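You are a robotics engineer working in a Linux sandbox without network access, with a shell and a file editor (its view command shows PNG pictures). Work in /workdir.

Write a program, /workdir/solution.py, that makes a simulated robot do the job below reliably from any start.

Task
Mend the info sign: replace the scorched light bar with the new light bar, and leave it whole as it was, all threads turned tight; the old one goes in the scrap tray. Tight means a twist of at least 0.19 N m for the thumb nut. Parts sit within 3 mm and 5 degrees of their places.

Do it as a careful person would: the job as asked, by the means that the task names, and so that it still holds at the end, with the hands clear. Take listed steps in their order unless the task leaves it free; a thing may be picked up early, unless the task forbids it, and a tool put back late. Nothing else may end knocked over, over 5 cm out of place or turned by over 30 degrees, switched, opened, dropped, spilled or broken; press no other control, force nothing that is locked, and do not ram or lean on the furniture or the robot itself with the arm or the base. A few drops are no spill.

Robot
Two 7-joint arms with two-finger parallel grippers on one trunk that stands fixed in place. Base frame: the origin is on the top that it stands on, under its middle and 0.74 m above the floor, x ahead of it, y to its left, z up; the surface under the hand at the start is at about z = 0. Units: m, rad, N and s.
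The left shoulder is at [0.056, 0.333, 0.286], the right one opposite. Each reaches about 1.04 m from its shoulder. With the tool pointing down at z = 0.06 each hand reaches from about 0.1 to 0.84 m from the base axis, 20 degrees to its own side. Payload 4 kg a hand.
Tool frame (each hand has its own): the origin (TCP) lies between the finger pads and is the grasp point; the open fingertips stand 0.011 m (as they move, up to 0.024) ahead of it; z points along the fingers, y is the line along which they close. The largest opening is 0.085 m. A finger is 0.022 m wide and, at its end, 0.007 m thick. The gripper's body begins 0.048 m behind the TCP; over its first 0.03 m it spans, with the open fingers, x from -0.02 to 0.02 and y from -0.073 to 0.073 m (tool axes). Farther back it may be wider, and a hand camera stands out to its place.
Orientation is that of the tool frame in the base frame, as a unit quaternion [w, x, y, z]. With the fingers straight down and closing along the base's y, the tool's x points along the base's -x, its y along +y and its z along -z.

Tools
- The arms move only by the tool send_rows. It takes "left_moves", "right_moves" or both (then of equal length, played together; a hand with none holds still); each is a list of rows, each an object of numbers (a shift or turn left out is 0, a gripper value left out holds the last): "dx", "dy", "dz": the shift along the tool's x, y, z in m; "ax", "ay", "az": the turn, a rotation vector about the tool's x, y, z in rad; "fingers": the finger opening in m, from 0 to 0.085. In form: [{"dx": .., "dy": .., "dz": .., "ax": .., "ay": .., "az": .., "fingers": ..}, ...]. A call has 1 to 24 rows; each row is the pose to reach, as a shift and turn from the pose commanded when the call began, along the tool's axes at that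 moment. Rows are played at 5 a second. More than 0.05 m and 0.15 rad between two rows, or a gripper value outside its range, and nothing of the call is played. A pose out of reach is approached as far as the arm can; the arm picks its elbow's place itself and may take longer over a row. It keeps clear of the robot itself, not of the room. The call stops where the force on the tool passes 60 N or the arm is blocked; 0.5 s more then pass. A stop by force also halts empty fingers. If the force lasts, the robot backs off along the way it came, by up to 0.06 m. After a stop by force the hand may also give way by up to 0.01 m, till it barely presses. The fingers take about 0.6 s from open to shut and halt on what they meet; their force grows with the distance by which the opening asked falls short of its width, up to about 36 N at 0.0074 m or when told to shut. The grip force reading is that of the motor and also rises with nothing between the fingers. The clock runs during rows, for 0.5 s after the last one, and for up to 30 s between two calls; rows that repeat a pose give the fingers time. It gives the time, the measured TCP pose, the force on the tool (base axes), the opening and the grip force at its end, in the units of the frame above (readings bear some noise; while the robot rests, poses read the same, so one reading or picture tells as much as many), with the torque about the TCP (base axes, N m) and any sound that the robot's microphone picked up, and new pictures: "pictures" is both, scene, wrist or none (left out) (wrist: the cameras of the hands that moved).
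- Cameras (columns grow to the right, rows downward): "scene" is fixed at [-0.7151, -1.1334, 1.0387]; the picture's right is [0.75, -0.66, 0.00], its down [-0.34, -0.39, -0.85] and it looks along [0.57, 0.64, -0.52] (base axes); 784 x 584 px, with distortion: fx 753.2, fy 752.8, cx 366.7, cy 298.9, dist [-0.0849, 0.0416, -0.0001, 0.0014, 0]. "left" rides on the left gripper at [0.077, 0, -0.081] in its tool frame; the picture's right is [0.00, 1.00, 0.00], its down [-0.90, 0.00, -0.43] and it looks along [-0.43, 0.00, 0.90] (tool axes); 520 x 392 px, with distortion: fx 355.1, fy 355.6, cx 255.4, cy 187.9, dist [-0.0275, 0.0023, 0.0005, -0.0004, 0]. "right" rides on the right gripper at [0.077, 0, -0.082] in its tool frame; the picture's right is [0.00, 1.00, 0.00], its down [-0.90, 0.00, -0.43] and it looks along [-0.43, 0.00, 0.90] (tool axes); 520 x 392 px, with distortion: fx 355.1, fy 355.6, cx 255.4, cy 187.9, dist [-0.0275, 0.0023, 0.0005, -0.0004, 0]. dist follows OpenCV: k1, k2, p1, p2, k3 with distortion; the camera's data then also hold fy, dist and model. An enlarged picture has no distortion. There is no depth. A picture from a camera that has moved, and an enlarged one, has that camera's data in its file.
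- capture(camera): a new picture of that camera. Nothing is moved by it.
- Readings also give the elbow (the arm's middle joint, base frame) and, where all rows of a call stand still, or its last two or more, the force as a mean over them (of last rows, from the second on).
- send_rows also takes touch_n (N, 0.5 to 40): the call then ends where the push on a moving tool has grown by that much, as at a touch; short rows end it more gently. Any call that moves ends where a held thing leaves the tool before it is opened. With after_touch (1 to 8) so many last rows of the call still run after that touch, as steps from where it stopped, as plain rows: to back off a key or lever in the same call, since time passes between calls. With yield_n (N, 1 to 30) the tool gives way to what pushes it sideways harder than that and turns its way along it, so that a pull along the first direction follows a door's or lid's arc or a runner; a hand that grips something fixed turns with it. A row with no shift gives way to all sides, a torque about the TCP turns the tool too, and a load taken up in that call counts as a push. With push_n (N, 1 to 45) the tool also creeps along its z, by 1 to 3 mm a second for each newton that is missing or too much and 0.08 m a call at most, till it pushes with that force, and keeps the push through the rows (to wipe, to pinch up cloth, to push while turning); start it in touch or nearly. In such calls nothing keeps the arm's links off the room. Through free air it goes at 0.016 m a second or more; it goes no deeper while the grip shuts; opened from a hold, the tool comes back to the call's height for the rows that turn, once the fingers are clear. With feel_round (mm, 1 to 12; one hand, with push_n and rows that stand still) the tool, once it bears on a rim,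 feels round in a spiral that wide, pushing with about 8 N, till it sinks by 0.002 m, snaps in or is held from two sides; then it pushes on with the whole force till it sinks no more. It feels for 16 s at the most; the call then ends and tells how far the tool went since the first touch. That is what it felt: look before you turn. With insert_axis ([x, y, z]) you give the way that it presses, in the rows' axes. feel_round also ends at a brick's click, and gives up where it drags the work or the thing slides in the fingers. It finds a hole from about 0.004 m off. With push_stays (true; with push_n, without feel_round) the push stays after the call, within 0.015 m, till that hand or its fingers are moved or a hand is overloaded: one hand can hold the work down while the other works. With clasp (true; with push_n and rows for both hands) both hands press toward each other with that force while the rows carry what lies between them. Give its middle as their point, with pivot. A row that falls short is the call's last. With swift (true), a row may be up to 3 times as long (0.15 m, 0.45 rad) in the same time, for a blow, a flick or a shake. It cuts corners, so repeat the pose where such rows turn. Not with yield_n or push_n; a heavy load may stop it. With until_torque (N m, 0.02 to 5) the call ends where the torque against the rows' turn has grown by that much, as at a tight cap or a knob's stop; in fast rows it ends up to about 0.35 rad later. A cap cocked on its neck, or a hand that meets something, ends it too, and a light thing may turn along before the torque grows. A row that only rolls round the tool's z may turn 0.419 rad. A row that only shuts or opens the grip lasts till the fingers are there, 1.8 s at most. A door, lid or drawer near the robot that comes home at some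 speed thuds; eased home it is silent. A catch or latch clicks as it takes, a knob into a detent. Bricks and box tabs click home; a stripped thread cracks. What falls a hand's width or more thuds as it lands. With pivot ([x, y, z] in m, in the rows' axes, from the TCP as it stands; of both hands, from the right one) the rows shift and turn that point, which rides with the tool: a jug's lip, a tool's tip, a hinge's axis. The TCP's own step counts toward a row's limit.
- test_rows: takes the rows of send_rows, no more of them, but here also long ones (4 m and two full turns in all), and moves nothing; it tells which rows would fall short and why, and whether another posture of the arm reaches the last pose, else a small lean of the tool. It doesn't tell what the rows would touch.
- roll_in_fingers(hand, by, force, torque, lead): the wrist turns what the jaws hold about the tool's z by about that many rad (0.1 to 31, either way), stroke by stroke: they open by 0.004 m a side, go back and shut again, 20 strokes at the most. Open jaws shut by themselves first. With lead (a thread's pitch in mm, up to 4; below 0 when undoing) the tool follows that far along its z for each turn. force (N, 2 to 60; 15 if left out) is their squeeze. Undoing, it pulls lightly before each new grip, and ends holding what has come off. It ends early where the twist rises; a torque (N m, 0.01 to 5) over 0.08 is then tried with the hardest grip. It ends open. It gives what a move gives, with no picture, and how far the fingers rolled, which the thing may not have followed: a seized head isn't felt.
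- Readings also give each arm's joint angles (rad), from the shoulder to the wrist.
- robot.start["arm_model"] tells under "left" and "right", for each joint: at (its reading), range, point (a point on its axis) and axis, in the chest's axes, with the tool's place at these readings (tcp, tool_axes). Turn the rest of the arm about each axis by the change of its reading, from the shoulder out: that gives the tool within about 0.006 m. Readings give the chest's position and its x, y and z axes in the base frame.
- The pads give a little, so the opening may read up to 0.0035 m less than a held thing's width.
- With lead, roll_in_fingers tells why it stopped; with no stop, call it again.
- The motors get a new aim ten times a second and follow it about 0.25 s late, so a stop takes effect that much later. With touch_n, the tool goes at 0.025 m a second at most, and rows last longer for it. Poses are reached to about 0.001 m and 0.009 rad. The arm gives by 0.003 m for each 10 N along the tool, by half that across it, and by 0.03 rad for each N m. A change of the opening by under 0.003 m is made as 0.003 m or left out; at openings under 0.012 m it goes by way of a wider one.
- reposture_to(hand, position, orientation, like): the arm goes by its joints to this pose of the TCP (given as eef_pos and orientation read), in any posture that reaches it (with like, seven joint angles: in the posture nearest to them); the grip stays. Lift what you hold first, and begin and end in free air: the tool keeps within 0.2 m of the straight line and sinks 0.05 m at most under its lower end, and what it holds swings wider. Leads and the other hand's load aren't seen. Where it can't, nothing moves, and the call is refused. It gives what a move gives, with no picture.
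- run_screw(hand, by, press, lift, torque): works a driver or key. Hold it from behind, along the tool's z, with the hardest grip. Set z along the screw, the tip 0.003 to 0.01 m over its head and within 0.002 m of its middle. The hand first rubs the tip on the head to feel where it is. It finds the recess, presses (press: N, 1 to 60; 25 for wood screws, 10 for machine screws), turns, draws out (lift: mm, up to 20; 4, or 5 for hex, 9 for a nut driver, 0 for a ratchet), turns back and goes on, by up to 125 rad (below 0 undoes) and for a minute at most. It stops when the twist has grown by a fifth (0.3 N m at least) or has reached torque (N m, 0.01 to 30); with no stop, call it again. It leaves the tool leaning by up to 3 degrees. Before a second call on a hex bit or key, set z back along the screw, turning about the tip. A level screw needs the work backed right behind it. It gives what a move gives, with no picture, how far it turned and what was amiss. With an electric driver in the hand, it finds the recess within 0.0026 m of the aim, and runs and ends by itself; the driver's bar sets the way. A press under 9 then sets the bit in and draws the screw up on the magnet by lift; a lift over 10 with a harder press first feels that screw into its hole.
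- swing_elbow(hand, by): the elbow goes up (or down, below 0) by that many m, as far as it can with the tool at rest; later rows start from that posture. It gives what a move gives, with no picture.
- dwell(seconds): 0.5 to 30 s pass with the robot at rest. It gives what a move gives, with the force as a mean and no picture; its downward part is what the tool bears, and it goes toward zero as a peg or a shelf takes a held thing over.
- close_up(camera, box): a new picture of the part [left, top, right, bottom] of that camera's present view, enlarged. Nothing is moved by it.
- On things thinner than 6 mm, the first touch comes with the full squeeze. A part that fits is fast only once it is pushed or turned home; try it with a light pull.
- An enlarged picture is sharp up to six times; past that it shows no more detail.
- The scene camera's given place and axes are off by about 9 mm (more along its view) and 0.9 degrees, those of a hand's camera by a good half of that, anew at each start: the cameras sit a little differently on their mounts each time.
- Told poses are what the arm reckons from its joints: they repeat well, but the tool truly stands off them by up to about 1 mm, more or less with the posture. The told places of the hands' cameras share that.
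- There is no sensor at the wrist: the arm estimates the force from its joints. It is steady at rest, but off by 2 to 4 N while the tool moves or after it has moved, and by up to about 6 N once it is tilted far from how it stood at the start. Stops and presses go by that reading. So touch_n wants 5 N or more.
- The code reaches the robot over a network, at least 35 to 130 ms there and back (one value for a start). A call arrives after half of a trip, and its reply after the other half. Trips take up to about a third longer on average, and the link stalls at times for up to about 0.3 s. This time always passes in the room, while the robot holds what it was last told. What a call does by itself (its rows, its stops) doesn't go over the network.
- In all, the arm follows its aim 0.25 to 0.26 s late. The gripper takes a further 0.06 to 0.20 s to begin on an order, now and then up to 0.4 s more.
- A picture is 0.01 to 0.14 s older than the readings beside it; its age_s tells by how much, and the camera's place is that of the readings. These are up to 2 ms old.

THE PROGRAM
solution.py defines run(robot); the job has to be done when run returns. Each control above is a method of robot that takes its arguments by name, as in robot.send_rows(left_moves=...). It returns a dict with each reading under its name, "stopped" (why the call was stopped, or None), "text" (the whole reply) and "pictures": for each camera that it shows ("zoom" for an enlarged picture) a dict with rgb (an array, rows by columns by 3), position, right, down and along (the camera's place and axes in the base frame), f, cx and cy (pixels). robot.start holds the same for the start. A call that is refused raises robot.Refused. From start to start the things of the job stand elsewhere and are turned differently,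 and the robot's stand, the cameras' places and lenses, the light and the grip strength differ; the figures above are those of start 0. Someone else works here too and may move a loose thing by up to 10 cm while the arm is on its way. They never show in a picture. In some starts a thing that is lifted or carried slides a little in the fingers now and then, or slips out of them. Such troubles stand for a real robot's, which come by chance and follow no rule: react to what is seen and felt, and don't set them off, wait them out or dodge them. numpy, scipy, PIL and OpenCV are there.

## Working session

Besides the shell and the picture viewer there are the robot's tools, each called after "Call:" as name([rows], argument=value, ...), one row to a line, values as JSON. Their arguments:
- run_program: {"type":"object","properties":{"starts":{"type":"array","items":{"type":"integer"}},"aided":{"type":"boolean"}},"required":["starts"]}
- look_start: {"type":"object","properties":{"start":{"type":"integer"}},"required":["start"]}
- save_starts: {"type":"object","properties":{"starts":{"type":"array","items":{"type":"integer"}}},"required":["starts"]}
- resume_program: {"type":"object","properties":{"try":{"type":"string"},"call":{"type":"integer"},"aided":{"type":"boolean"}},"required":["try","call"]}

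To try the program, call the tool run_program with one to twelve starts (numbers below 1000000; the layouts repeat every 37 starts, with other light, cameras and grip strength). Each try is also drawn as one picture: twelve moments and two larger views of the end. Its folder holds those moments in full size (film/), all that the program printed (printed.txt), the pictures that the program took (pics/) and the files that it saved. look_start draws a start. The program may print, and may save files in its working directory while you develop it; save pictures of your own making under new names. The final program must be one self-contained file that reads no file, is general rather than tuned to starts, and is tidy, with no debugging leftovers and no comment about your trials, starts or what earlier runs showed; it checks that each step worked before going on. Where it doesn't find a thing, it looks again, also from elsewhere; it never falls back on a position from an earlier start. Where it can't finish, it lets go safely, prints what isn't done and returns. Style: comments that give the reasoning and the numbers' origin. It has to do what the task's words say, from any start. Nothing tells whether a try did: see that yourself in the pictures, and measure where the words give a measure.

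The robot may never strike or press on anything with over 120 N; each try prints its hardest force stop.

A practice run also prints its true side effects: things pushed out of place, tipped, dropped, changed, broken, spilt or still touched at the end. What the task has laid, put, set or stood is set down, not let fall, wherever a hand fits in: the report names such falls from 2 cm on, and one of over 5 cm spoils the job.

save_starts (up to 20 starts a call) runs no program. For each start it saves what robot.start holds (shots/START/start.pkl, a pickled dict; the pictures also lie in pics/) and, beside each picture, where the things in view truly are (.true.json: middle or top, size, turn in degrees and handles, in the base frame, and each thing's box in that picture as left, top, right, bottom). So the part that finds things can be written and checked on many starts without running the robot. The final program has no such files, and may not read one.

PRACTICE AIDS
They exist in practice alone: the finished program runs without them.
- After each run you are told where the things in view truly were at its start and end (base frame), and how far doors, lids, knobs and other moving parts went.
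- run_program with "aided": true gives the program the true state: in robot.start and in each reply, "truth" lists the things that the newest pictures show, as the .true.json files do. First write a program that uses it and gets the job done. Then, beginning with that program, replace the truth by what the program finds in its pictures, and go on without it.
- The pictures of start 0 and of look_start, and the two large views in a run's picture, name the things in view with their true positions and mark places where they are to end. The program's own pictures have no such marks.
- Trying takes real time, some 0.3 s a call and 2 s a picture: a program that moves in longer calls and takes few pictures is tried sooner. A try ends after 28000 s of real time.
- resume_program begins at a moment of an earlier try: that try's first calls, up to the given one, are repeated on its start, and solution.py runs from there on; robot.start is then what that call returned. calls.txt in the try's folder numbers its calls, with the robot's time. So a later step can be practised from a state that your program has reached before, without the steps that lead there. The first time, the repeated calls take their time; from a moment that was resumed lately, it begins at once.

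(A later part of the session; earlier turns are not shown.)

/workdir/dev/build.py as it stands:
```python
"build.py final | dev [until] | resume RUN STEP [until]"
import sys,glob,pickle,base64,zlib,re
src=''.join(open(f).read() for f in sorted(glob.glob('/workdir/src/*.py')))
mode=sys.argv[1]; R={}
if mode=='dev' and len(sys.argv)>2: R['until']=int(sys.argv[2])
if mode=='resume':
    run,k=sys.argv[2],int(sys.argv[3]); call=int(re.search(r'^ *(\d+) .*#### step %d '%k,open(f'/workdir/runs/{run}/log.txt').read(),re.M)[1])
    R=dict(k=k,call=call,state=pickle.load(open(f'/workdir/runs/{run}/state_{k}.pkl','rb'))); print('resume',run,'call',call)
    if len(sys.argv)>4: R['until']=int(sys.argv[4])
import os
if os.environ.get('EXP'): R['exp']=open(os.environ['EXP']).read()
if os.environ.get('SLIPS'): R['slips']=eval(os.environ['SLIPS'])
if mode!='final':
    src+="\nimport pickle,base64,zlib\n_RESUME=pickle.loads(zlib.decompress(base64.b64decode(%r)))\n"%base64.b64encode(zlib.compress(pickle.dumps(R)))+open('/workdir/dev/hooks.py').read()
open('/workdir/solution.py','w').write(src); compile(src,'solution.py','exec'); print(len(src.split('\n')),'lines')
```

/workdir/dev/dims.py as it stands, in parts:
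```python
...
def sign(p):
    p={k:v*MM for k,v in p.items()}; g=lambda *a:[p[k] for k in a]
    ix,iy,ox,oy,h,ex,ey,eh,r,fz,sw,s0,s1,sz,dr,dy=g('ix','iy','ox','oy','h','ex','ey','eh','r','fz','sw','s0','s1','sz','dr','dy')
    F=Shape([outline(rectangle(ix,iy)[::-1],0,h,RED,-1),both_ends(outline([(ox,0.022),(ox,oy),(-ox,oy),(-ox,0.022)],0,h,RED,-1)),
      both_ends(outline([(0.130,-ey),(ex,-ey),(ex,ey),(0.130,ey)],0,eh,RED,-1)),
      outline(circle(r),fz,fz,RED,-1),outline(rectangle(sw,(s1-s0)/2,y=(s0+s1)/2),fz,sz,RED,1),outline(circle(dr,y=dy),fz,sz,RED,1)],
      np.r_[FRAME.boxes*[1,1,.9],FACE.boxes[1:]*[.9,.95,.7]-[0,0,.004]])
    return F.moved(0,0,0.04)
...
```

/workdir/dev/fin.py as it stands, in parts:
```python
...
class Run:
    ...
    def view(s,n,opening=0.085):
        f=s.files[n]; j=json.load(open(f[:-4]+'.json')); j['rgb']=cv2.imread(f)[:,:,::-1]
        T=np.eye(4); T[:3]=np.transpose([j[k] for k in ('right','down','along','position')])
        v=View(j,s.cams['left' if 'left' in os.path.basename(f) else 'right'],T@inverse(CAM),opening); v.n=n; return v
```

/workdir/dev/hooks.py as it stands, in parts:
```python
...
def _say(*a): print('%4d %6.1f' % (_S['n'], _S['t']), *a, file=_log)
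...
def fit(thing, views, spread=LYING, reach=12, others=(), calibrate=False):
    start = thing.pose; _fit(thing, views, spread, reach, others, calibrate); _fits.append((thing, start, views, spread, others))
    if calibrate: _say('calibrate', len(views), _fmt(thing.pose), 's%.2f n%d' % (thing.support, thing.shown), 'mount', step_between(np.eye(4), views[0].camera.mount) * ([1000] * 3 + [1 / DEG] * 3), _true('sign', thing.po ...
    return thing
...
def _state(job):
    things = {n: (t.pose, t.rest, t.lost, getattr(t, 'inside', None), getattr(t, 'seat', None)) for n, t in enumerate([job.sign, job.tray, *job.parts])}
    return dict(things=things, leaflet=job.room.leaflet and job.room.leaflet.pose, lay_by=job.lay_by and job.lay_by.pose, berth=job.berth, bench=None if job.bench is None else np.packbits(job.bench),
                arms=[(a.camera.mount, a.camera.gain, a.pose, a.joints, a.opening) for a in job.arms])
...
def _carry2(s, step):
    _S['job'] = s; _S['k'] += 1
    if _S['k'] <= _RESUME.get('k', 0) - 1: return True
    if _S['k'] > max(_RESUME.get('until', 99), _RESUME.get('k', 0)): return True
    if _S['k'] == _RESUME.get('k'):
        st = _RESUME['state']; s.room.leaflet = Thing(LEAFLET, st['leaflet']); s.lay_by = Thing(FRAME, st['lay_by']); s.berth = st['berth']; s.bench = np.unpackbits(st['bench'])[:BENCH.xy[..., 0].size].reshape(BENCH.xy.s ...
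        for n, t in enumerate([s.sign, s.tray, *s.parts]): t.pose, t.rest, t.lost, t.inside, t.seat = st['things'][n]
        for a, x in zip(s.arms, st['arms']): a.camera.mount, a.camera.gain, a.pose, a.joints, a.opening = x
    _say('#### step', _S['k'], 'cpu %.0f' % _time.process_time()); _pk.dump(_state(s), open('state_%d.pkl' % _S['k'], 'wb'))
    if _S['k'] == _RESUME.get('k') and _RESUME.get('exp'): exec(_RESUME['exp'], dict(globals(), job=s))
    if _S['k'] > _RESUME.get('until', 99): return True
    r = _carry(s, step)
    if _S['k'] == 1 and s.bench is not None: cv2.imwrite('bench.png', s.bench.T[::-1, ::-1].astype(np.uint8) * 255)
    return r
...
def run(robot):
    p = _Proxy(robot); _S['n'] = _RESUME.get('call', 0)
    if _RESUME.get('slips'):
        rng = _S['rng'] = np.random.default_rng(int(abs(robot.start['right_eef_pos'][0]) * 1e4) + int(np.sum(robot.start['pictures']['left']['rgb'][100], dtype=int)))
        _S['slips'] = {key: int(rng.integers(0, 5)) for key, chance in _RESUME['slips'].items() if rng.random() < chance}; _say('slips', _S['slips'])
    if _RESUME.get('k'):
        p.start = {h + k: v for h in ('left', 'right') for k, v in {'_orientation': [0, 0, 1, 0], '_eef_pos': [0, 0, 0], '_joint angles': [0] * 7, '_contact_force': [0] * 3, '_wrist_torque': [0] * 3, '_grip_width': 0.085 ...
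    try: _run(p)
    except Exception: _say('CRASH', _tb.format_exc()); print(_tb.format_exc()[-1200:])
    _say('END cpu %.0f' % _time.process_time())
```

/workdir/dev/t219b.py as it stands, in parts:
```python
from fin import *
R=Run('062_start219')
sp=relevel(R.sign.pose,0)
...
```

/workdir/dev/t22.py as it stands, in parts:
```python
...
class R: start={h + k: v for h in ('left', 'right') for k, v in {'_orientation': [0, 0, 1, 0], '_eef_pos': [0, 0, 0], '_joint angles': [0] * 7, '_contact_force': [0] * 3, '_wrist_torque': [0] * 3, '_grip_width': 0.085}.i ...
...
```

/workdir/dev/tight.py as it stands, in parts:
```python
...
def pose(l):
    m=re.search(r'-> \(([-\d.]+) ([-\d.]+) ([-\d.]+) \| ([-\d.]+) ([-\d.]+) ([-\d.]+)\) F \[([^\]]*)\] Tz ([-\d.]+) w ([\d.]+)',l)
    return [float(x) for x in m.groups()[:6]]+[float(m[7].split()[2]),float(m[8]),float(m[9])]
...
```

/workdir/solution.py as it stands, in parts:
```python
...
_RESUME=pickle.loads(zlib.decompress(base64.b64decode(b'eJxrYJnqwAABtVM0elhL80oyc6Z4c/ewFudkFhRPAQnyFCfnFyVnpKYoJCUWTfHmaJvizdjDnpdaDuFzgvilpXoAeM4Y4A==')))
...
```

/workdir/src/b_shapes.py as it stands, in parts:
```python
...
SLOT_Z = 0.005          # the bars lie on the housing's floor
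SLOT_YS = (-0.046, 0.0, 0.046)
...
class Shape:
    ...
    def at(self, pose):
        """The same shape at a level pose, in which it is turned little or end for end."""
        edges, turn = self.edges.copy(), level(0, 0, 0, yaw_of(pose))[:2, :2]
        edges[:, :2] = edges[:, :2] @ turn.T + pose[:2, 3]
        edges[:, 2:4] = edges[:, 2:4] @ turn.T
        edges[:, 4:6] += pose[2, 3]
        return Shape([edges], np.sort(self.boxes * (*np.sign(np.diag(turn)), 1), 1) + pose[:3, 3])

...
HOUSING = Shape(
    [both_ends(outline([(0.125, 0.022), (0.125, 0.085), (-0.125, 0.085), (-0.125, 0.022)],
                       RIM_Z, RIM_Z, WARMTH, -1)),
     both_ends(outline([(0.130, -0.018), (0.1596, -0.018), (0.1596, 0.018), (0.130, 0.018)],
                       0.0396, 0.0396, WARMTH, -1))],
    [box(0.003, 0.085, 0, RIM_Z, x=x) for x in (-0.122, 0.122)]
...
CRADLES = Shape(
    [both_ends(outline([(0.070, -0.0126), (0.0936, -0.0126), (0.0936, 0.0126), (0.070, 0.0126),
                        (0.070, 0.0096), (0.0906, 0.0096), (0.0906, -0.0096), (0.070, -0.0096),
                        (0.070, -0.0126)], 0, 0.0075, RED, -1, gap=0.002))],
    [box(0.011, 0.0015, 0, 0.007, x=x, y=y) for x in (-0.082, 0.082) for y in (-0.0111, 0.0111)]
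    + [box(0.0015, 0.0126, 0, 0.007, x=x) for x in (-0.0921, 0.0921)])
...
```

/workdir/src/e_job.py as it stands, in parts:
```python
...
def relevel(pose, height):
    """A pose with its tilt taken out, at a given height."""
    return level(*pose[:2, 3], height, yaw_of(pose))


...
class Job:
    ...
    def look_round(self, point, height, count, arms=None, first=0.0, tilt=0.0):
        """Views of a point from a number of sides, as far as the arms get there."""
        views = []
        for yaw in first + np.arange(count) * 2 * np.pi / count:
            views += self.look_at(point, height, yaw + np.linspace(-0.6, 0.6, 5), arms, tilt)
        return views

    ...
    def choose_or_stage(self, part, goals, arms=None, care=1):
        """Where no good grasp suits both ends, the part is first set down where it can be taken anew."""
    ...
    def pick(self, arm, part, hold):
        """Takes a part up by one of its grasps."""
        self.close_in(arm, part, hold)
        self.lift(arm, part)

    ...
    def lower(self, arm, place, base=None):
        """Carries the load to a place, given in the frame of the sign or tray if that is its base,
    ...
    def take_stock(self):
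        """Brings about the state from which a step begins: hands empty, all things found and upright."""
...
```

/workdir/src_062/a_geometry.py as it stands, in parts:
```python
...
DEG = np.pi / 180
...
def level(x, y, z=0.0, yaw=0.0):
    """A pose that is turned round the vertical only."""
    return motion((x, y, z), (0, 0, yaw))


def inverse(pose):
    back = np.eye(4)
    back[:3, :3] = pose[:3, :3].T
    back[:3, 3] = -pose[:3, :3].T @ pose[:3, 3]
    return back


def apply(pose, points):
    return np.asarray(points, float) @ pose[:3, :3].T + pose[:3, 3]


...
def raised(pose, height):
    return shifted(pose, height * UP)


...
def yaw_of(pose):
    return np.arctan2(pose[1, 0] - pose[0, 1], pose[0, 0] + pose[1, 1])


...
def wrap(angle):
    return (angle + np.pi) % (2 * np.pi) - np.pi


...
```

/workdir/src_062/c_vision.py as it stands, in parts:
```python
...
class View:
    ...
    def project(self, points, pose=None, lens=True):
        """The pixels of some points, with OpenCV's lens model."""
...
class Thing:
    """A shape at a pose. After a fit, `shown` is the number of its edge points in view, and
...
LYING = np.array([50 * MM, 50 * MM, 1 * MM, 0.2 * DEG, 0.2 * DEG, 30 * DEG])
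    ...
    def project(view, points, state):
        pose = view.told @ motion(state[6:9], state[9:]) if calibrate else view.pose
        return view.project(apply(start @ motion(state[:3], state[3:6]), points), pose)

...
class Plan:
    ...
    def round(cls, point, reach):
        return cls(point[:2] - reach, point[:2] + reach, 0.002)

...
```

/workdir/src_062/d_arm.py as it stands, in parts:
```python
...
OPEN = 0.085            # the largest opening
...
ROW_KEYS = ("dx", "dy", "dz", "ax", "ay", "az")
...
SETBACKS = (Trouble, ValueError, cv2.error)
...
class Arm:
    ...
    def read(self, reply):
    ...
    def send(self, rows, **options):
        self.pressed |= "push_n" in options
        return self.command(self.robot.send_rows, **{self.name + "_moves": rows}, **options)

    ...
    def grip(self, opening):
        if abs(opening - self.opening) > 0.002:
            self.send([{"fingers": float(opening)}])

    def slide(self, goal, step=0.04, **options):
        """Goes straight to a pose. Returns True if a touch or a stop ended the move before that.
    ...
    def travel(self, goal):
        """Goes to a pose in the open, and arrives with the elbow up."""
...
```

View /workdir/dev/m.jpg

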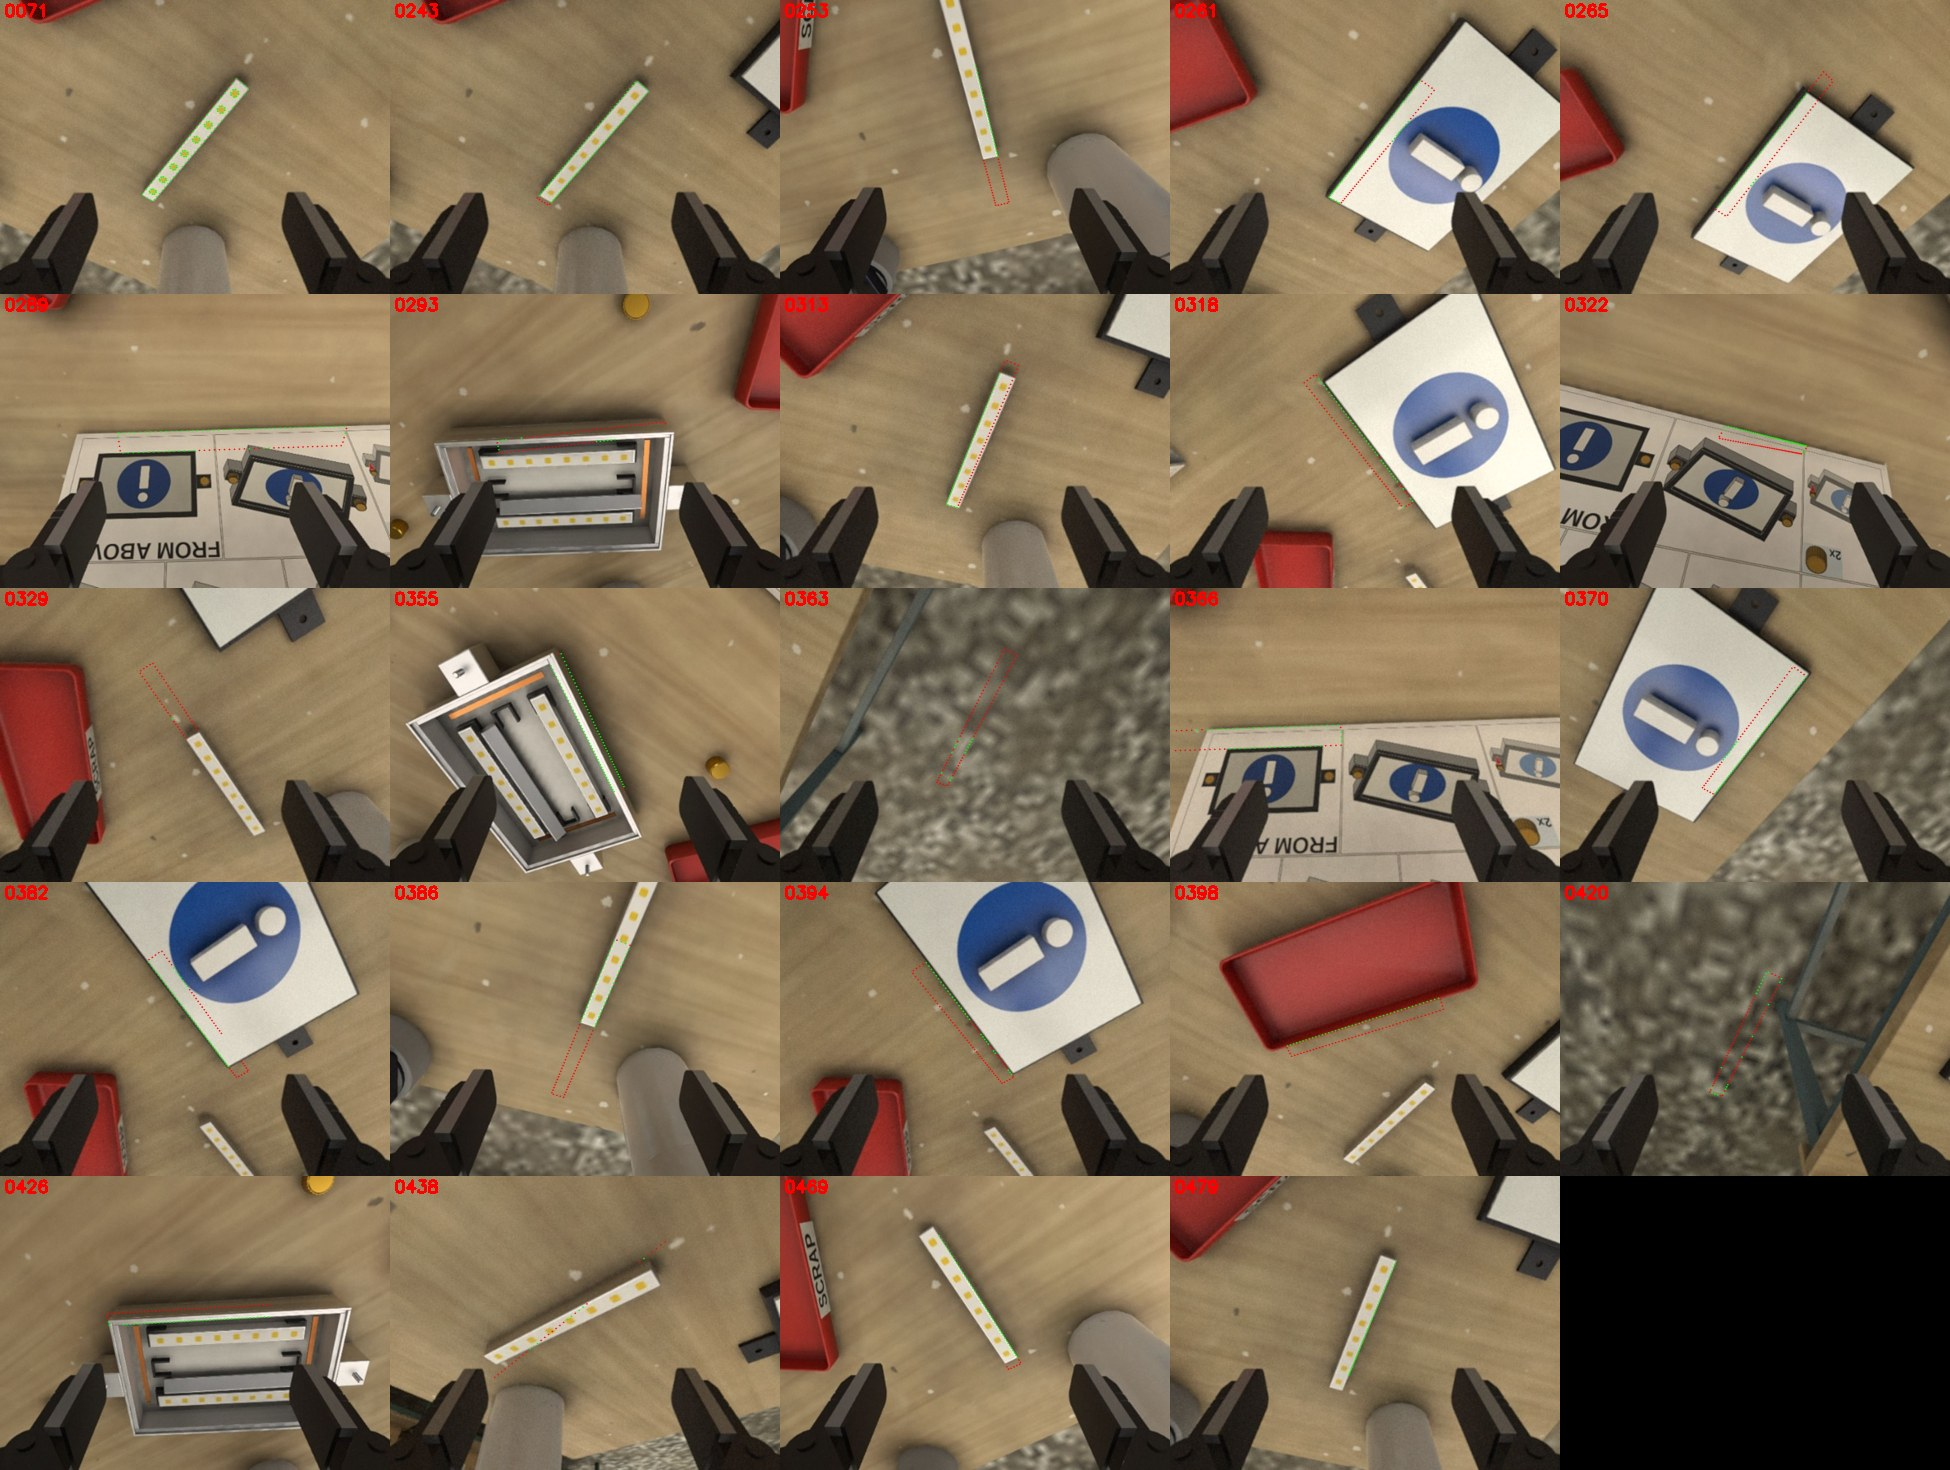

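```bash
cd /workdir/dev; python - <<'EOF'
s=open('hooks.py').read()
s=s.replace("if _S['k'] == _RESUME.get('k') and _RESUME.get('exp'):","if _S['k'] == _RESUME.get('k', _RESUME.get('at')) and _RESUME.get('exp'):")
s=s.replace("""    if _RESUME.get('slips'):
        rng = _S['rng'] = np.random.default_rng(int(abs(robot.start['right_eef_pos'][0]) * 1e4) + int(np.sum(robot.start['pictures']['left']['rgb'][100], dtype=int)))
""","""    rng = _S['rng'] = np.random.default_rng(_RESUME.get('seed', 0) + (0 if _RESUME.get('k') else int(np.sum(robot.start['pictures']['left']['rgb'][100], dtype=int))))
    if _RESUME.get('slips'):
""")
s=s.replace("if _S['k'] > max(_RESUME.get('until', 99), _RESUME.get('k', 0)): return True","if _S['k'] > max(_RESUME.get('until', 99), _RESUME.get('k', 0), _RESUME.get('at', 0)): return True")
open('hooks.py','w').write(s)
s=open('build.py').read()
s=s.replace("if mode!='final':","for key in ('AT','SEED'):\n    if os.environ.get(key): R[key.lower()]=int(os.environ[key])\nif mode!='final':")
open('build.py','w').write(s)
EOF
cat > exp_drop.py <<'EOF'
# drop the scorched bar over the housing, look, and try to get it back
rng = _S['rng']; bar = job.old_bar
def attempt(f, n=2):
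    for _ in range(n):
        try: job.take_stock(); f(); return True
        except SETBACKS as e: _say('EXPTROUBLE', e)
    return False
def take():
    seats = job.sign.pose @ np.array([bar.seat, bar.seat @ level(0, 0, 0, np.pi)])
    arm, hold, goal = job.choose_or_stage(bar, seats)
    job.pick(arm, bar, hold); arm.travel(raised(goal @ hold, 0.08)); _S['arm'] = arm
for trial in range(4):
    if not attempt(take): print('NOT recovered'); break
    if trial: print('recovered')
    arm = _S['arm']; pose = arm.pose; arm.load = None
    way = np.r_[rng.uniform(-0.05, 0.05), rng.uniform(-0.09, 0.09), 0, rng.uniform(-1, 1, 3) * (0.3, 0.2, 0.45)]
    rows = [dict(zip(ROW_KEYS, (way * i / 4).tolist())) for i in range(1, 5)]; rows[1]['fingers'] = 0.06
    arm.send(rows + [{**rows[-1], 'fingers': 0.06}] * 3); arm.slide(pose); arm.grip(OPEN); bar.lost = True
    vs = job.look_round(job.sign.pose[:3, 3], 0.36, 3)
    t = [t for t in _S['truth'] if t['name'] == 'scorched light bar']
    if t:
        t = t[0]; c = apply(inverse(job.sign.pose), np.array(t['centre']))
        ws = job.look_round(np.array(t['centre']), 0.2, 2)
        _pk.dump(dict(far=[v.n for v in vs], near=[v.n for v in ws], truth=t, state=_state(job)), open('drop_%d.pkl' % trial, 'wb'))
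        msg = 'DROP at %s yaw %.0f tilt %s' % (np.round(c * 1000), wrap(2 * (t['yaw'] * DEG - yaw_of(job.sign.pose))) / 2 / DEG, t['tilt']); _say(msg); print(msg)
else: print('recovered' if attempt(take) else 'NOT recovered')
EOF
cd ..; AT=8 EXP=dev/exp_drop.py python dev/build.py dev 7
```

```text
2049 lines
```

Call:
run_program(starts=[232,233,234,235,236,237,238,239,240,241,242,243], aided=true)

```text
start 232: the program ran to its end; ended at 971 s after 374 calls; force stops 0; side effects: none; picture: runs/064_start232/film.png
truly, at the start (base frame, m): sign housing middle [0.288, -0.102, 0.027], turned -51.0 degrees; new light bar middle [0.155, -0.609, 0.008], turned -70.0 degrees; sign face middle [0.288, -0.102, 0.047], turned -51.0 degrees; sign frame middle [0.288, -0.102, 0.047], turned -51.0 degrees; thumb nut middle [0.198, 0.012, 0.053], turned -51.0 degrees; thumb nut middle [0.379, -0.215, 0.053], turned -51.0 degrees; scrap top [0.386, -0.525, 0.004], turned 108.0 degrees; scrap tray middle [0.386, -0.525, 0.014], turned 108.0 degrees; repair leaflet middle [0.644, -0.242, 0.133], turned -94.0 degrees
truly, at the end (base frame, m): sign housing middle [0.289, -0.101, 0.027], turned -52.0 degrees; light bar middle [0.253, -0.13, 0.013], turned -52.0 degrees; new light bar middle [0.155, -0.609, 0.008], turned -70.0 degrees; light bar middle [0.325, -0.073, 0.013], turned -52.0 degrees; sign face middle [0.441, 0.25, 0.024], turned 0.0 degrees; sign frame middle [0.44, 0.25, 0.007], turned 0.0 degrees; thumb nut middle [0.358, 0.091, 0.008], turned 1.0 degrees; thumb nut middle [0.42, 0.051, 0.008], turned 46.0 degrees; scorched light bar middle [0.288, -0.102, 0.016], turned -52.0 degrees; scrap top [0.386, -0.525, 0.004],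 turned 108.0 degrees; repair leaflet middle [0.644, -0.242, 0.133], turned -94.0 degrees; scrap tray middle [0.386, -0.525, 0.014], turned 108.0 degrees
DROP at [-1. -1. 16.] yaw -0 tilt 23
NOT recovered
The sign is mended.

start 233: the program ran to its end; ended at 775 s after 315 calls; force stops 0; side effects: none; picture: runs/064_start233/film.png
truly, at the start (base frame, m): sign housing middle [0.473, -0.125, 0.027], turned 71.0 degrees; new light bar middle [0.746, -0.097, 0.008], turned 103.0 degrees; sign face middle [0.473, -0.125, 0.047], turned 71.0 degrees; sign frame middle [0.473, -0.125, 0.047], turned 71.0 degrees; thumb nut middle [0.425, -0.262, 0.053], turned 71.0 degrees; thumb nut middle [0.522, 0.011, 0.053], turned 71.0 degrees; scrap top [0.763, 0.089, 0.004], turned -168.0 degrees; repair leaflet middle [0.699, 0.322, 0.133], turned -2.0 degrees; scrap tray middle [0.763, 0.089, 0.014], turned -168.0 degrees
truly, at the end (base frame, m): sign housing middle [0.473, -0.124, 0.027], turned 70.0 degrees; light bar middle [0.516, -0.14, 0.013], turned 70.0 degrees; new light bar middle [0.746, -0.097, 0.008], turned 103.0 degrees; light bar middle [0.43, -0.109, 0.013], turned 70.0 degrees; sign face middle [0.28, 0.089, 0.024], turned 60.0 degrees; sign frame middle [0.281, 0.09, 0.007], turned 60.0 degrees; thumb nut middle [0.62, -0.291, 0.008], turned 129.0 degrees; thumb nut middle [0.52, 0.129, 0.008], turned 135.0 degrees; scorched light bar middle [0.498, -0.12, 0.016], turned 70.0 degrees; scrap top [0.763, 0.089, 0.004], turned -168.0 degrees; scrap tray middle [0.763, 0.089, 0.014], turned -168.0 degrees
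DROP at [-10.  15.  17.] yaw 6 tilt 3
recovered
DROP at [ 12. -22.  16.] yaw -0 tilt 34
NOT recovered
The sign is mended.

start 234: the program ran to its end; ended at 734 s after 302 calls; force stops 0; side effects: is dead is still touched; picture: runs/064_start234/film.png
truly, at the start (base frame, m): sign housing middle [0.334, -0.128, 0.027], turned -34.0 degrees; new light bar middle [0.176, -0.511, 0.008], turned -108.0 degrees; sign face middle [0.334, -0.128, 0.047], turned -34.0 degrees; sign frame middle [0.334, -0.128, 0.047], turned -34.0 degrees; thumb nut middle [0.213, -0.047, 0.053], turned -34.0 degrees; thumb nut middle [0.454, -0.208, 0.053], turned -34.0 degrees; scrap top [0.435, -0.475, 0.004], turned 94.0 degrees; repair leaflet middle [0.696, -0.123, 0.133], turned -85.0 degrees; scrap tray middle [0.435, -0.475, 0.014], turned 94.0 degrees
truly, at the end (base frame, m): sign housing middle [0.334, -0.127, 0.027], turned -34.0 degrees; light bar middle [0.308, -0.165, 0.013], turned -34.0 degrees; new light bar middle [0.176, -0.511, 0.008], turned -108.0 degrees; light bar middle [0.359, -0.088, 0.013], turned -34.0 degrees; sign face middle [0.38, 0.249, 0.024], turned 60.0 degrees; sign frame middle [0.38, 0.249, 0.007], turned 60.0 degrees; thumb nut middle [0.221, 0.069, 0.008], turned 85.0 degrees; thumb nut middle [0.44, 0.029, 0.008], turned 133.0 degrees; scorched light bar middle [0.338, -0.115, 0.017], turned -42.0 degrees; scrap top [0.435, -0.475, 0.004], turned 94.0 degrees; repair leaflet middle [0.696, -0.123, 0.133], turned -85.0 degrees; scrap tray middle [0.435, -0.475, 0.014], turned 94.0 degrees
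DROP at [-4. 11. 16.] yaw -8 tilt 139
NOT recovered
The sign is mended.

start 235: the program ran to its end; ended at 1270 s after 535 calls; force stops 0; side effects: none; picture: runs/064_start235/film.png
truly, at the start (base frame, m): sign housing middle [0.296, 0.168, 0.027], turned -126.0 degrees; new light bar middle [0.197, -0.233, 0.008], turned 104.0 degrees; sign face middle [0.296, 0.168, 0.047], turned -126.0 degrees; sign frame middle [0.296, 0.168, 0.047], turned -126.0 degrees; thumb nut middle [0.382, 0.285, 0.053], turned -126.0 degrees; thumb nut middle [0.211, 0.051, 0.053], turned -126.0 degrees; scrap top [0.354, -0.24, 0.004], turned -122.0 degrees; repair leaflet middle [0.68, -0.029, 0.133], turned -76.0 degrees; scrap tray middle [0.354, -0.24, 0.014], turned -122.0 degrees
truly, at the end (base frame, m): sign housing middle [0.298, 0.167, 0.027], turned -126.0 degrees; light bar middle [0.26, 0.195, 0.013], turned -126.0 degrees; new light bar middle [0.197, -0.233, 0.008], turned 104.0 degrees; light bar middle [0.335, 0.14, 0.013], turned -126.0 degrees; sign face middle [0.521, -0.509, 0.024], turned 180.0 degrees; sign frame middle [0.521, -0.509, 0.007], turned 180.0 degrees; thumb nut middle [0.479, 0.35, 0.008], turned -93.0 degrees; thumb nut middle [0.28, -0.069, 0.008], turned -83.0 degrees; scorched light bar middle [0.324, 0.176, 0.016], turned -132.0 degrees; scrap top [0.354, -0.24, 0.004], turned -122.0 degrees; repair leaflet middle [0.68, -0.029, 0.133], turned -76.0 degrees; scrap tray middle [0.354, -0.24, 0.014], turned -122.0 degrees
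DROP at [ 8. 11. 17.] yaw -9 tilt 175
recovered
DROP at [-23.  15.  16.] yaw -7 tilt 24
NOT recovered
The sign is mended.

start 236: the program ran to its end; ended at 883 s after 375 calls; force stops 0; side effects: none; picture: runs/064_start236/film.png
truly, at the start (base frame, m): sign housing middle [0.432, -0.092, 0.027], turned -82.0 degrees; new light bar middle [0.219, -0.164, 0.008], turned -49.0 degrees; sign face middle [0.432, -0.092, 0.047], turned -82.0 degrees; sign frame middle [0.432, -0.092, 0.047], turned -82.0 degrees; thumb nut middle [0.412, 0.051, 0.053], turned -82.0 degrees; thumb nut middle [0.452, -0.236, 0.053], turned -82.0 degrees; scrap top [0.274, -0.45, 0.004], turned 100.0 degrees; scrap tray middle [0.274, -0.45, 0.014], turned 100.0 degrees; repair leaflet middle [0.696, -0.012, 0.133], turned -97.0 degrees
truly, at the end (base frame, m): sign housing middle [0.432, -0.092, 0.027], turned -82.0 degrees; light bar middle [0.387, -0.099, 0.013], turned -82.0 degrees; new light bar middle [0.219, -0.164, 0.008], turned -49.0 degrees; light bar middle [0.478, -0.086, 0.013], turned -82.0 degrees; sign face middle [0.4, 0.31, 0.024], turned -90.0 degrees; sign frame middle [0.4, 0.311, 0.007], turned -90.0 degrees; thumb nut middle [0.28, 0.09, 0.008], turned -43.0 degrees; thumb nut middle [0.42, -0.35, 0.008], turned -49.0 degrees; scorched light bar middle [0.459, -0.114, 0.014], turned -83.0 degrees; scrap top [0.274, -0.45, 0.004], turned 100.0 degrees; repair leaflet middle [0.696, -0.012, 0.133], turned -97.0 degrees
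DROP at [ 14. -11.  17.] yaw -8 tilt 141
recovered
DROP at [24. 24. 14.] yaw -1 tilt 1
NOT recovered
The sign is mended.

start 237: the program ran to its end; ended at 947 s after 376 calls; force stops 0; side effects: is dead was dropped, not set down; picture: runs/064_start237/film.png
truly, at the start (base frame, m): sign housing middle [0.257, -0.05, 0.027], turned -121.0 degrees; new light bar middle [0.147, -0.626, 0.008], turned -47.0 degrees; sign face middle [0.257, -0.05, 0.047], turned -121.0 degrees; sign frame middle [0.257, -0.05, 0.047], turned -121.0 degrees; thumb nut middle [0.331, 0.075, 0.053], turned -121.0 degrees; thumb nut middle [0.183, -0.175, 0.053], turned -121.0 degrees; scrap top [0.266, -0.346, 0.004], turned -177.0 degrees; repair leaflet middle [0.57, -0.174, 0.133], turned -78.0 degrees; scrap tray middle [0.266, -0.346, 0.014], turned -177.0 degrees
truly, at the end (base frame, m): sign housing middle [0.258, -0.05, 0.027], turned -121.0 degrees; light bar middle [0.218, -0.026, 0.013], turned -121.0 degrees; new light bar middle [0.147, -0.626, 0.008], turned -47.0 degrees; light bar middle [0.297, -0.073, 0.013], turned -121.0 degrees; sign face middle [0.401, -0.611, 0.024], turned 150.0 degrees; sign frame middle [0.4, -0.611, 0.007], turned 150.0 degrees; thumb nut middle [0.04, -0.171, 0.008], turned -46.0 degrees; scorched light bar middle [0.261, -0.044, 0.017], turned -138.0 degrees; scrap top [0.266, -0.346, 0.004], turned -177.0 degrees; scrap tray middle [0.266, -0.346, 0.014], turned -177.0 degrees; repair leaflet middle [0.57, -0.174, 0.133], turned -78.0 degrees
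DROP at [-6. -0. 17.] yaw -17 tilt 39
NOT recovered
The sign is mended.

start 238: the program ran to its end; ended at 771 s after 316 calls; force stops 0; side effects: is dead was dropped, not set down; picture: runs/064_start238/film.png
truly, at the start (base frame, m): sign housing middle [0.352, 0.152, 0.027], turned -102.0 degrees; new light bar middle [0.265, -0.278, 0.008], turned -114.0 degrees; sign face middle [0.352, 0.152, 0.047], turned -102.0 degrees; sign frame middle [0.352, 0.152, 0.047], turned -102.0 degrees; thumb nut middle [0.382, 0.294, 0.053], turned -102.0 degrees; thumb nut middle [0.322, 0.01, 0.053], turned -102.0 degrees; scrap top [0.428, -0.283, 0.004], turned -103.0 degrees; scrap tray middle [0.428, -0.283, 0.014], turned -103.0 degrees; repair leaflet middle [0.678, 0.01, 0.133], turned -91.0 degrees
truly, at the end (base frame, m): sign housing middle [0.35, 0.151, 0.027], turned -102.0 degrees; light bar middle [0.305, 0.161, 0.013], turned -102.0 degrees; new light bar middle [0.265, -0.278, 0.008], turned -114.0 degrees; light bar middle [0.396, 0.142, 0.013], turned -102.0 degrees; sign face middle [0.442, 0.491, 0.024], turned 0.0 degrees; sign frame middle [0.442, 0.49, 0.007], turned 0.0 degrees; thumb nut middle [0.522, 0.331, 0.008], turned -92.0 degrees; scorched light bar middle [0.332, 0.168, 0.013], turned -102.0 degrees; scrap top [0.428, -0.283, 0.004], turned -103.0 degrees; repair leaflet middle [0.678, 0.01, 0.133], turned -91.0 degrees
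DROP at [ -7. -14.  24.] yaw -25 tilt 8
recovered
DROP at [-13. -20.  13.] yaw -0 tilt 0
NOT recovered
The sign is mended.

start 239: the program ran to its end; ended at 802 s after 318 calls; force stops 0; side effects: none; picture: runs/064_start239/film.png
truly, at the start (base frame, m): sign housing middle [0.281, -0.065, 0.027], turned -37.0 degrees; new light bar middle [0.233, -0.369, 0.008], turned 138.0 degrees; sign face middle [0.281, -0.065, 0.047], turned -37.0 degrees; sign frame middle [0.281, -0.065, 0.047], turned -37.0 degrees; thumb nut middle [0.165, 0.022, 0.053], turned -37.0 degrees; thumb nut middle [0.397, -0.151, 0.053], turned -37.0 degrees; scrap top [0.426, -0.378, 0.004], turned -85.0 degrees; repair leaflet middle [0.632, -0.078, 0.133], turned -93.0 degrees; scrap tray middle [0.426, -0.378, 0.014], turned -85.0 degrees
truly, at the end (base frame, m): sign housing middle [0.281, -0.066, 0.027], turned -37.0 degrees; light bar middle [0.253, -0.103, 0.013], turned -37.0 degrees; new light bar middle [0.233, -0.369, 0.008], turned 138.0 degrees; light bar middle [0.308, -0.029, 0.013], turned -37.0 degrees; sign face middle [0.38, 0.289, 0.024], turned 60.0 degrees; sign frame middle [0.38, 0.29, 0.007], turned 60.0 degrees; thumb nut middle [0.18, 0.152, 0.008], turned -4.0 degrees; thumb nut middle [0.28, -0.27, 0.008], turned 2.0 degrees; scorched light bar middle [0.273, -0.092, 0.016], turned -37.0 degrees; scrap top [0.426, -0.378, 0.004], turned -85.0 degrees; scrap tray middle [0.426, -0.378, 0.014], turned -85.0 degrees; repair leaflet middle [0.632, -0.078, 0.133], turned -93.0 degrees
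DROP at [  9. -25.  15.] yaw -1 tilt 138
NOT recovered
The sign is mended.

start 240: the program ran to its end; ended at 656 s after 271 calls; force stops 0; side effects: none; picture: runs/064_start240/film.png
truly, at the start (base frame, m): sign housing middle [0.245, -0.098, 0.027], turned -107.0 degrees; new light bar middle [0.31, -0.34, 0.008], turned -165.0 degrees; sign face middle [0.245, -0.098, 0.047], turned -107.0 degrees; sign frame middle [0.245, -0.098, 0.047], turned -107.0 degrees; thumb nut middle [0.287, 0.041, 0.053], turned -107.0 degrees; thumb nut middle [0.203, -0.237, 0.053], turned -107.0 degrees; scrap top [0.313, -0.479, 0.004], turned -10.0 degrees; repair leaflet middle [0.607, -0.233, 0.133], turned -83.0 degrees; scrap tray middle [0.313, -0.479, 0.014], turned -10.0 degrees
truly, at the end (base frame, m): sign housing middle [0.243, -0.098, 0.027], turned -107.0 degrees; light bar middle [0.199, -0.084, 0.013], turned -107.0 degrees; light bar middle [0.287, -0.111, 0.013], turned -107.0 degrees; sign face middle [0.382, 0.289, 0.024], turned -90.0 degrees; sign frame middle [0.382, 0.29, 0.007], turned -90.0 degrees; thumb nut middle [0.481, 0.09, 0.008], turned -48.0 degrees; thumb nut middle [0.423, -0.21, 0.008], turned -92.0 degrees; scorched light bar middle [0.23, -0.07, 0.014], turned -104.0 degrees; scrap tray middle [0.313, -0.479, 0.014], turned -10.0 degrees; repair leaflet middle [0.607, -0.233, 0.133], turned -83.0 degrees
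DROP at [-23. -20.  14.] yaw 3 tilt 179
NOT recovered
The sign is mended.

start 241: the program ran to its end; ended at 1041 s after 427 calls; force stops 0; side effects: is dead was dropped, not set down; picture: runs/064_start241/film.png
truly, at the start (base frame, m): sign housing middle [0.339, 0.005, 0.027], turned -107.0 degrees; new light bar middle [0.235, -0.307, 0.008], turned -140.0 degrees; sign face middle [0.339, 0.005, 0.047], turned -107.0 degrees; sign frame middle [0.339, 0.005, 0.047], turned -107.0 degrees; thumb nut middle [0.381, 0.143, 0.053], turned -107.0 degrees; thumb nut middle [0.296, -0.134, 0.053], turned -107.0 degrees; scrap top [0.395, -0.337, 0.004], turned -86.0 degrees; scrap tray middle [0.395, -0.337, 0.014], turned -86.0 degrees; repair leaflet middle [0.634, -0.112, 0.133], turned -81.0 degrees
truly, at the end (base frame, m): sign housing middle [0.337, 0.005, 0.027], turned -107.0 degrees; light bar middle [0.293, 0.018, 0.013], turned -107.0 degrees; new light bar middle [0.235, -0.307, 0.008], turned -140.0 degrees; light bar middle [0.381, -0.009, 0.013], turned -107.0 degrees; sign face middle [0.383, 0.389, 0.024], turned -90.0 degrees; sign frame middle [0.382, 0.39, 0.007], turned -90.0 degrees; thumb nut middle [0.502, 0.191, 0.008], turned -45.0 degrees; thumb nut middle [0.161, -0.15, 0.008], turned -49.0 degrees; scorched light bar middle [0.317, 0.021, 0.014], turned 73.0 degrees; scrap top [0.395, -0.337, 0.004], turned -86.0 degrees; scrap tray middle [0.395, -0.337, 0.014], turned -86.0 degrees; repair leaflet middle [0.634, -0.112, 0.133], turned -81.0 degrees
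DROP at [-25.   4.  18.] yaw -1 tilt 6
recovered
DROP at [-5. -0. 22.] yaw -3 tilt 90
recovered
DROP at [-11. -23.  14.] yaw -0 tilt 90
NOT recovered
The sign is mended.

start 242: the program ran to its end; ended at 647 s after 259 calls; force stops 0; side effects: none; picture: runs/064_start242/film.png
truly, at the start (base frame, m): sign housing middle [0.363, 0.185, 0.027], turned -146.0 degrees; new light bar middle [0.083, -0.111, 0.008], turned -93.0 degrees; sign face middle [0.363, 0.185, 0.047], turned -146.0 degrees; sign frame middle [0.363, 0.185, 0.047], turned -146.0 degrees; thumb nut middle [0.483, 0.266, 0.053], turned -146.0 degrees; thumb nut middle [0.243, 0.105, 0.053], turned -146.0 degrees; scrap top [0.339, -0.246, 0.004], turned 98.0 degrees; repair leaflet middle [0.661, 0.078, 0.133], turned -90.0 degrees; scrap tray middle [0.339, -0.246, 0.014], turned 98.0 degrees
truly, at the end (base frame, m): sign housing middle [0.363, 0.185, 0.027], turned -146.0 degrees; light bar middle [0.337, 0.223, 0.013], turned -146.0 degrees; new light bar middle [0.083, -0.111, 0.008], turned -93.0 degrees; light bar middle [0.388, 0.147, 0.013], turned -146.0 degrees; sign face middle [0.421, 0.528, 0.024], turned -180.0 degrees; sign frame middle [0.421, 0.528, 0.007], turned 0.0 degrees; thumb nut middle [0.421, -0.012, 0.008], turned -137.0 degrees; thumb nut middle [0.241, -0.03, 0.008], turned -91.0 degrees; scorched light bar middle [0.385, 0.173, 0.013], turned -145.0 degrees; scrap top [0.339, -0.246, 0.004], turned 98.0 degrees; repair leaflet middle [0.661, 0.078, 0.133], turned -90.0 degrees
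DROP at [-12.  23.  13.] yaw 1 tilt 0
NOT recovered
The sign is mended.

start 243: the program ran to its end; ended at 988 s after 382 calls; force stops 0; side effects: none; picture: runs/064_start243/film.png
truly, at the start (base frame, m): sign housing middle [0.335, -0.208, 0.027], turned -66.0 degrees; new light bar middle [0.188, -0.578, 0.008], turned 9.0 degrees; sign face middle [0.335, -0.208, 0.047], turned -66.0 degrees; sign frame middle [0.335, -0.208, 0.047], turned -66.0 degrees; thumb nut middle [0.276, -0.075, 0.053], turned -66.0 degrees; thumb nut middle [0.394, -0.341, 0.053], turned -66.0 degrees; scrap top [0.417, -0.565, 0.004], turned -103.0 degrees; scrap tray middle [0.417, -0.565, 0.014], turned -103.0 degrees; repair leaflet middle [0.659, -0.171, 0.133], turned -101.0 degrees
truly, at the end (base frame, m): sign housing middle [0.336, -0.208, 0.027], turned -66.0 degrees; light bar middle [0.293, -0.226, 0.013], turned -66.0 degrees; new light bar middle [0.188, -0.578, 0.008], turned 9.0 degrees; light bar middle [0.378, -0.189, 0.013], turned -66.0 degrees; sign face middle [0.36, 0.149, 0.024], turned 1.0 degrees; sign frame middle [0.36, 0.151, 0.007], turned 0.0 degrees; thumb nut middle [0.44, -0.01, 0.008], turned -2.0 degrees; thumb nut middle [0.301, -0.469, 0.008], turned -2.0 degrees; scorched light bar middle [0.352, -0.216, 0.016], turned -58.0 degrees; scrap top [0.417, -0.565, 0.004], turned -103.0 degrees; repair leaflet middle [0.659, -0.171, 0.133], turned -101.0 degrees
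DROP at [14. 11. 16.] yaw 8 tilt 137
NOT recovered
The sign is mended.
```

```bash
cd /workdir/dev; cat > t220.py <<'EOF'
from fin import *
R=Run('062_start219')
shape=sum((CRADLES.at(level(0, y, SLOT_Z)) for y in SLOT_YS), HOUSING)
ims=[]
for n in (279,447,457,742):
    v=R.view(n); f=fit(Thing(shape,relevel(R.sign.pose,0)),[v],LYING,12)
    xs=np.arange(-0.135,0.135,0.0004); ys=np.arange(-0.03,0.03,0.0004); X,Y=np.meshgrid(xs,ys)
    px=v.project(apply(f.pose,np.dstack([X,Y,0*X+0.005])))
    im=cv2.remap(np.clip(v.rgb*v.camera.gain*255,0,255).astype(np.uint8),px.astype(np.float32),None,cv2.INTER_LINEAR)
    im=cv2.resize(im,None,fx=2.5,fy=1.2)
    for x in range(-130,131,10):
        c=int((x/1000+0.135)/0.0004*2.5); cv2.line(im,(c,0),(c,25),(255,0,0),1); cv2.putText(im,str(x),(c-14,38),0,.4,(255,0,0),1)
    e=apply(inverse(f.pose),v.pose[:3,3]); cv2.putText(im,'eye %s'%np.round(e*1000),(600,100),0,.6,(0,0,255),2)
    ims.append(im)
cv2.imwrite('m.jpg',np.vstack(ims)[:,:,::-1])
EOF
python t220.py
```

```text
(no output)
```

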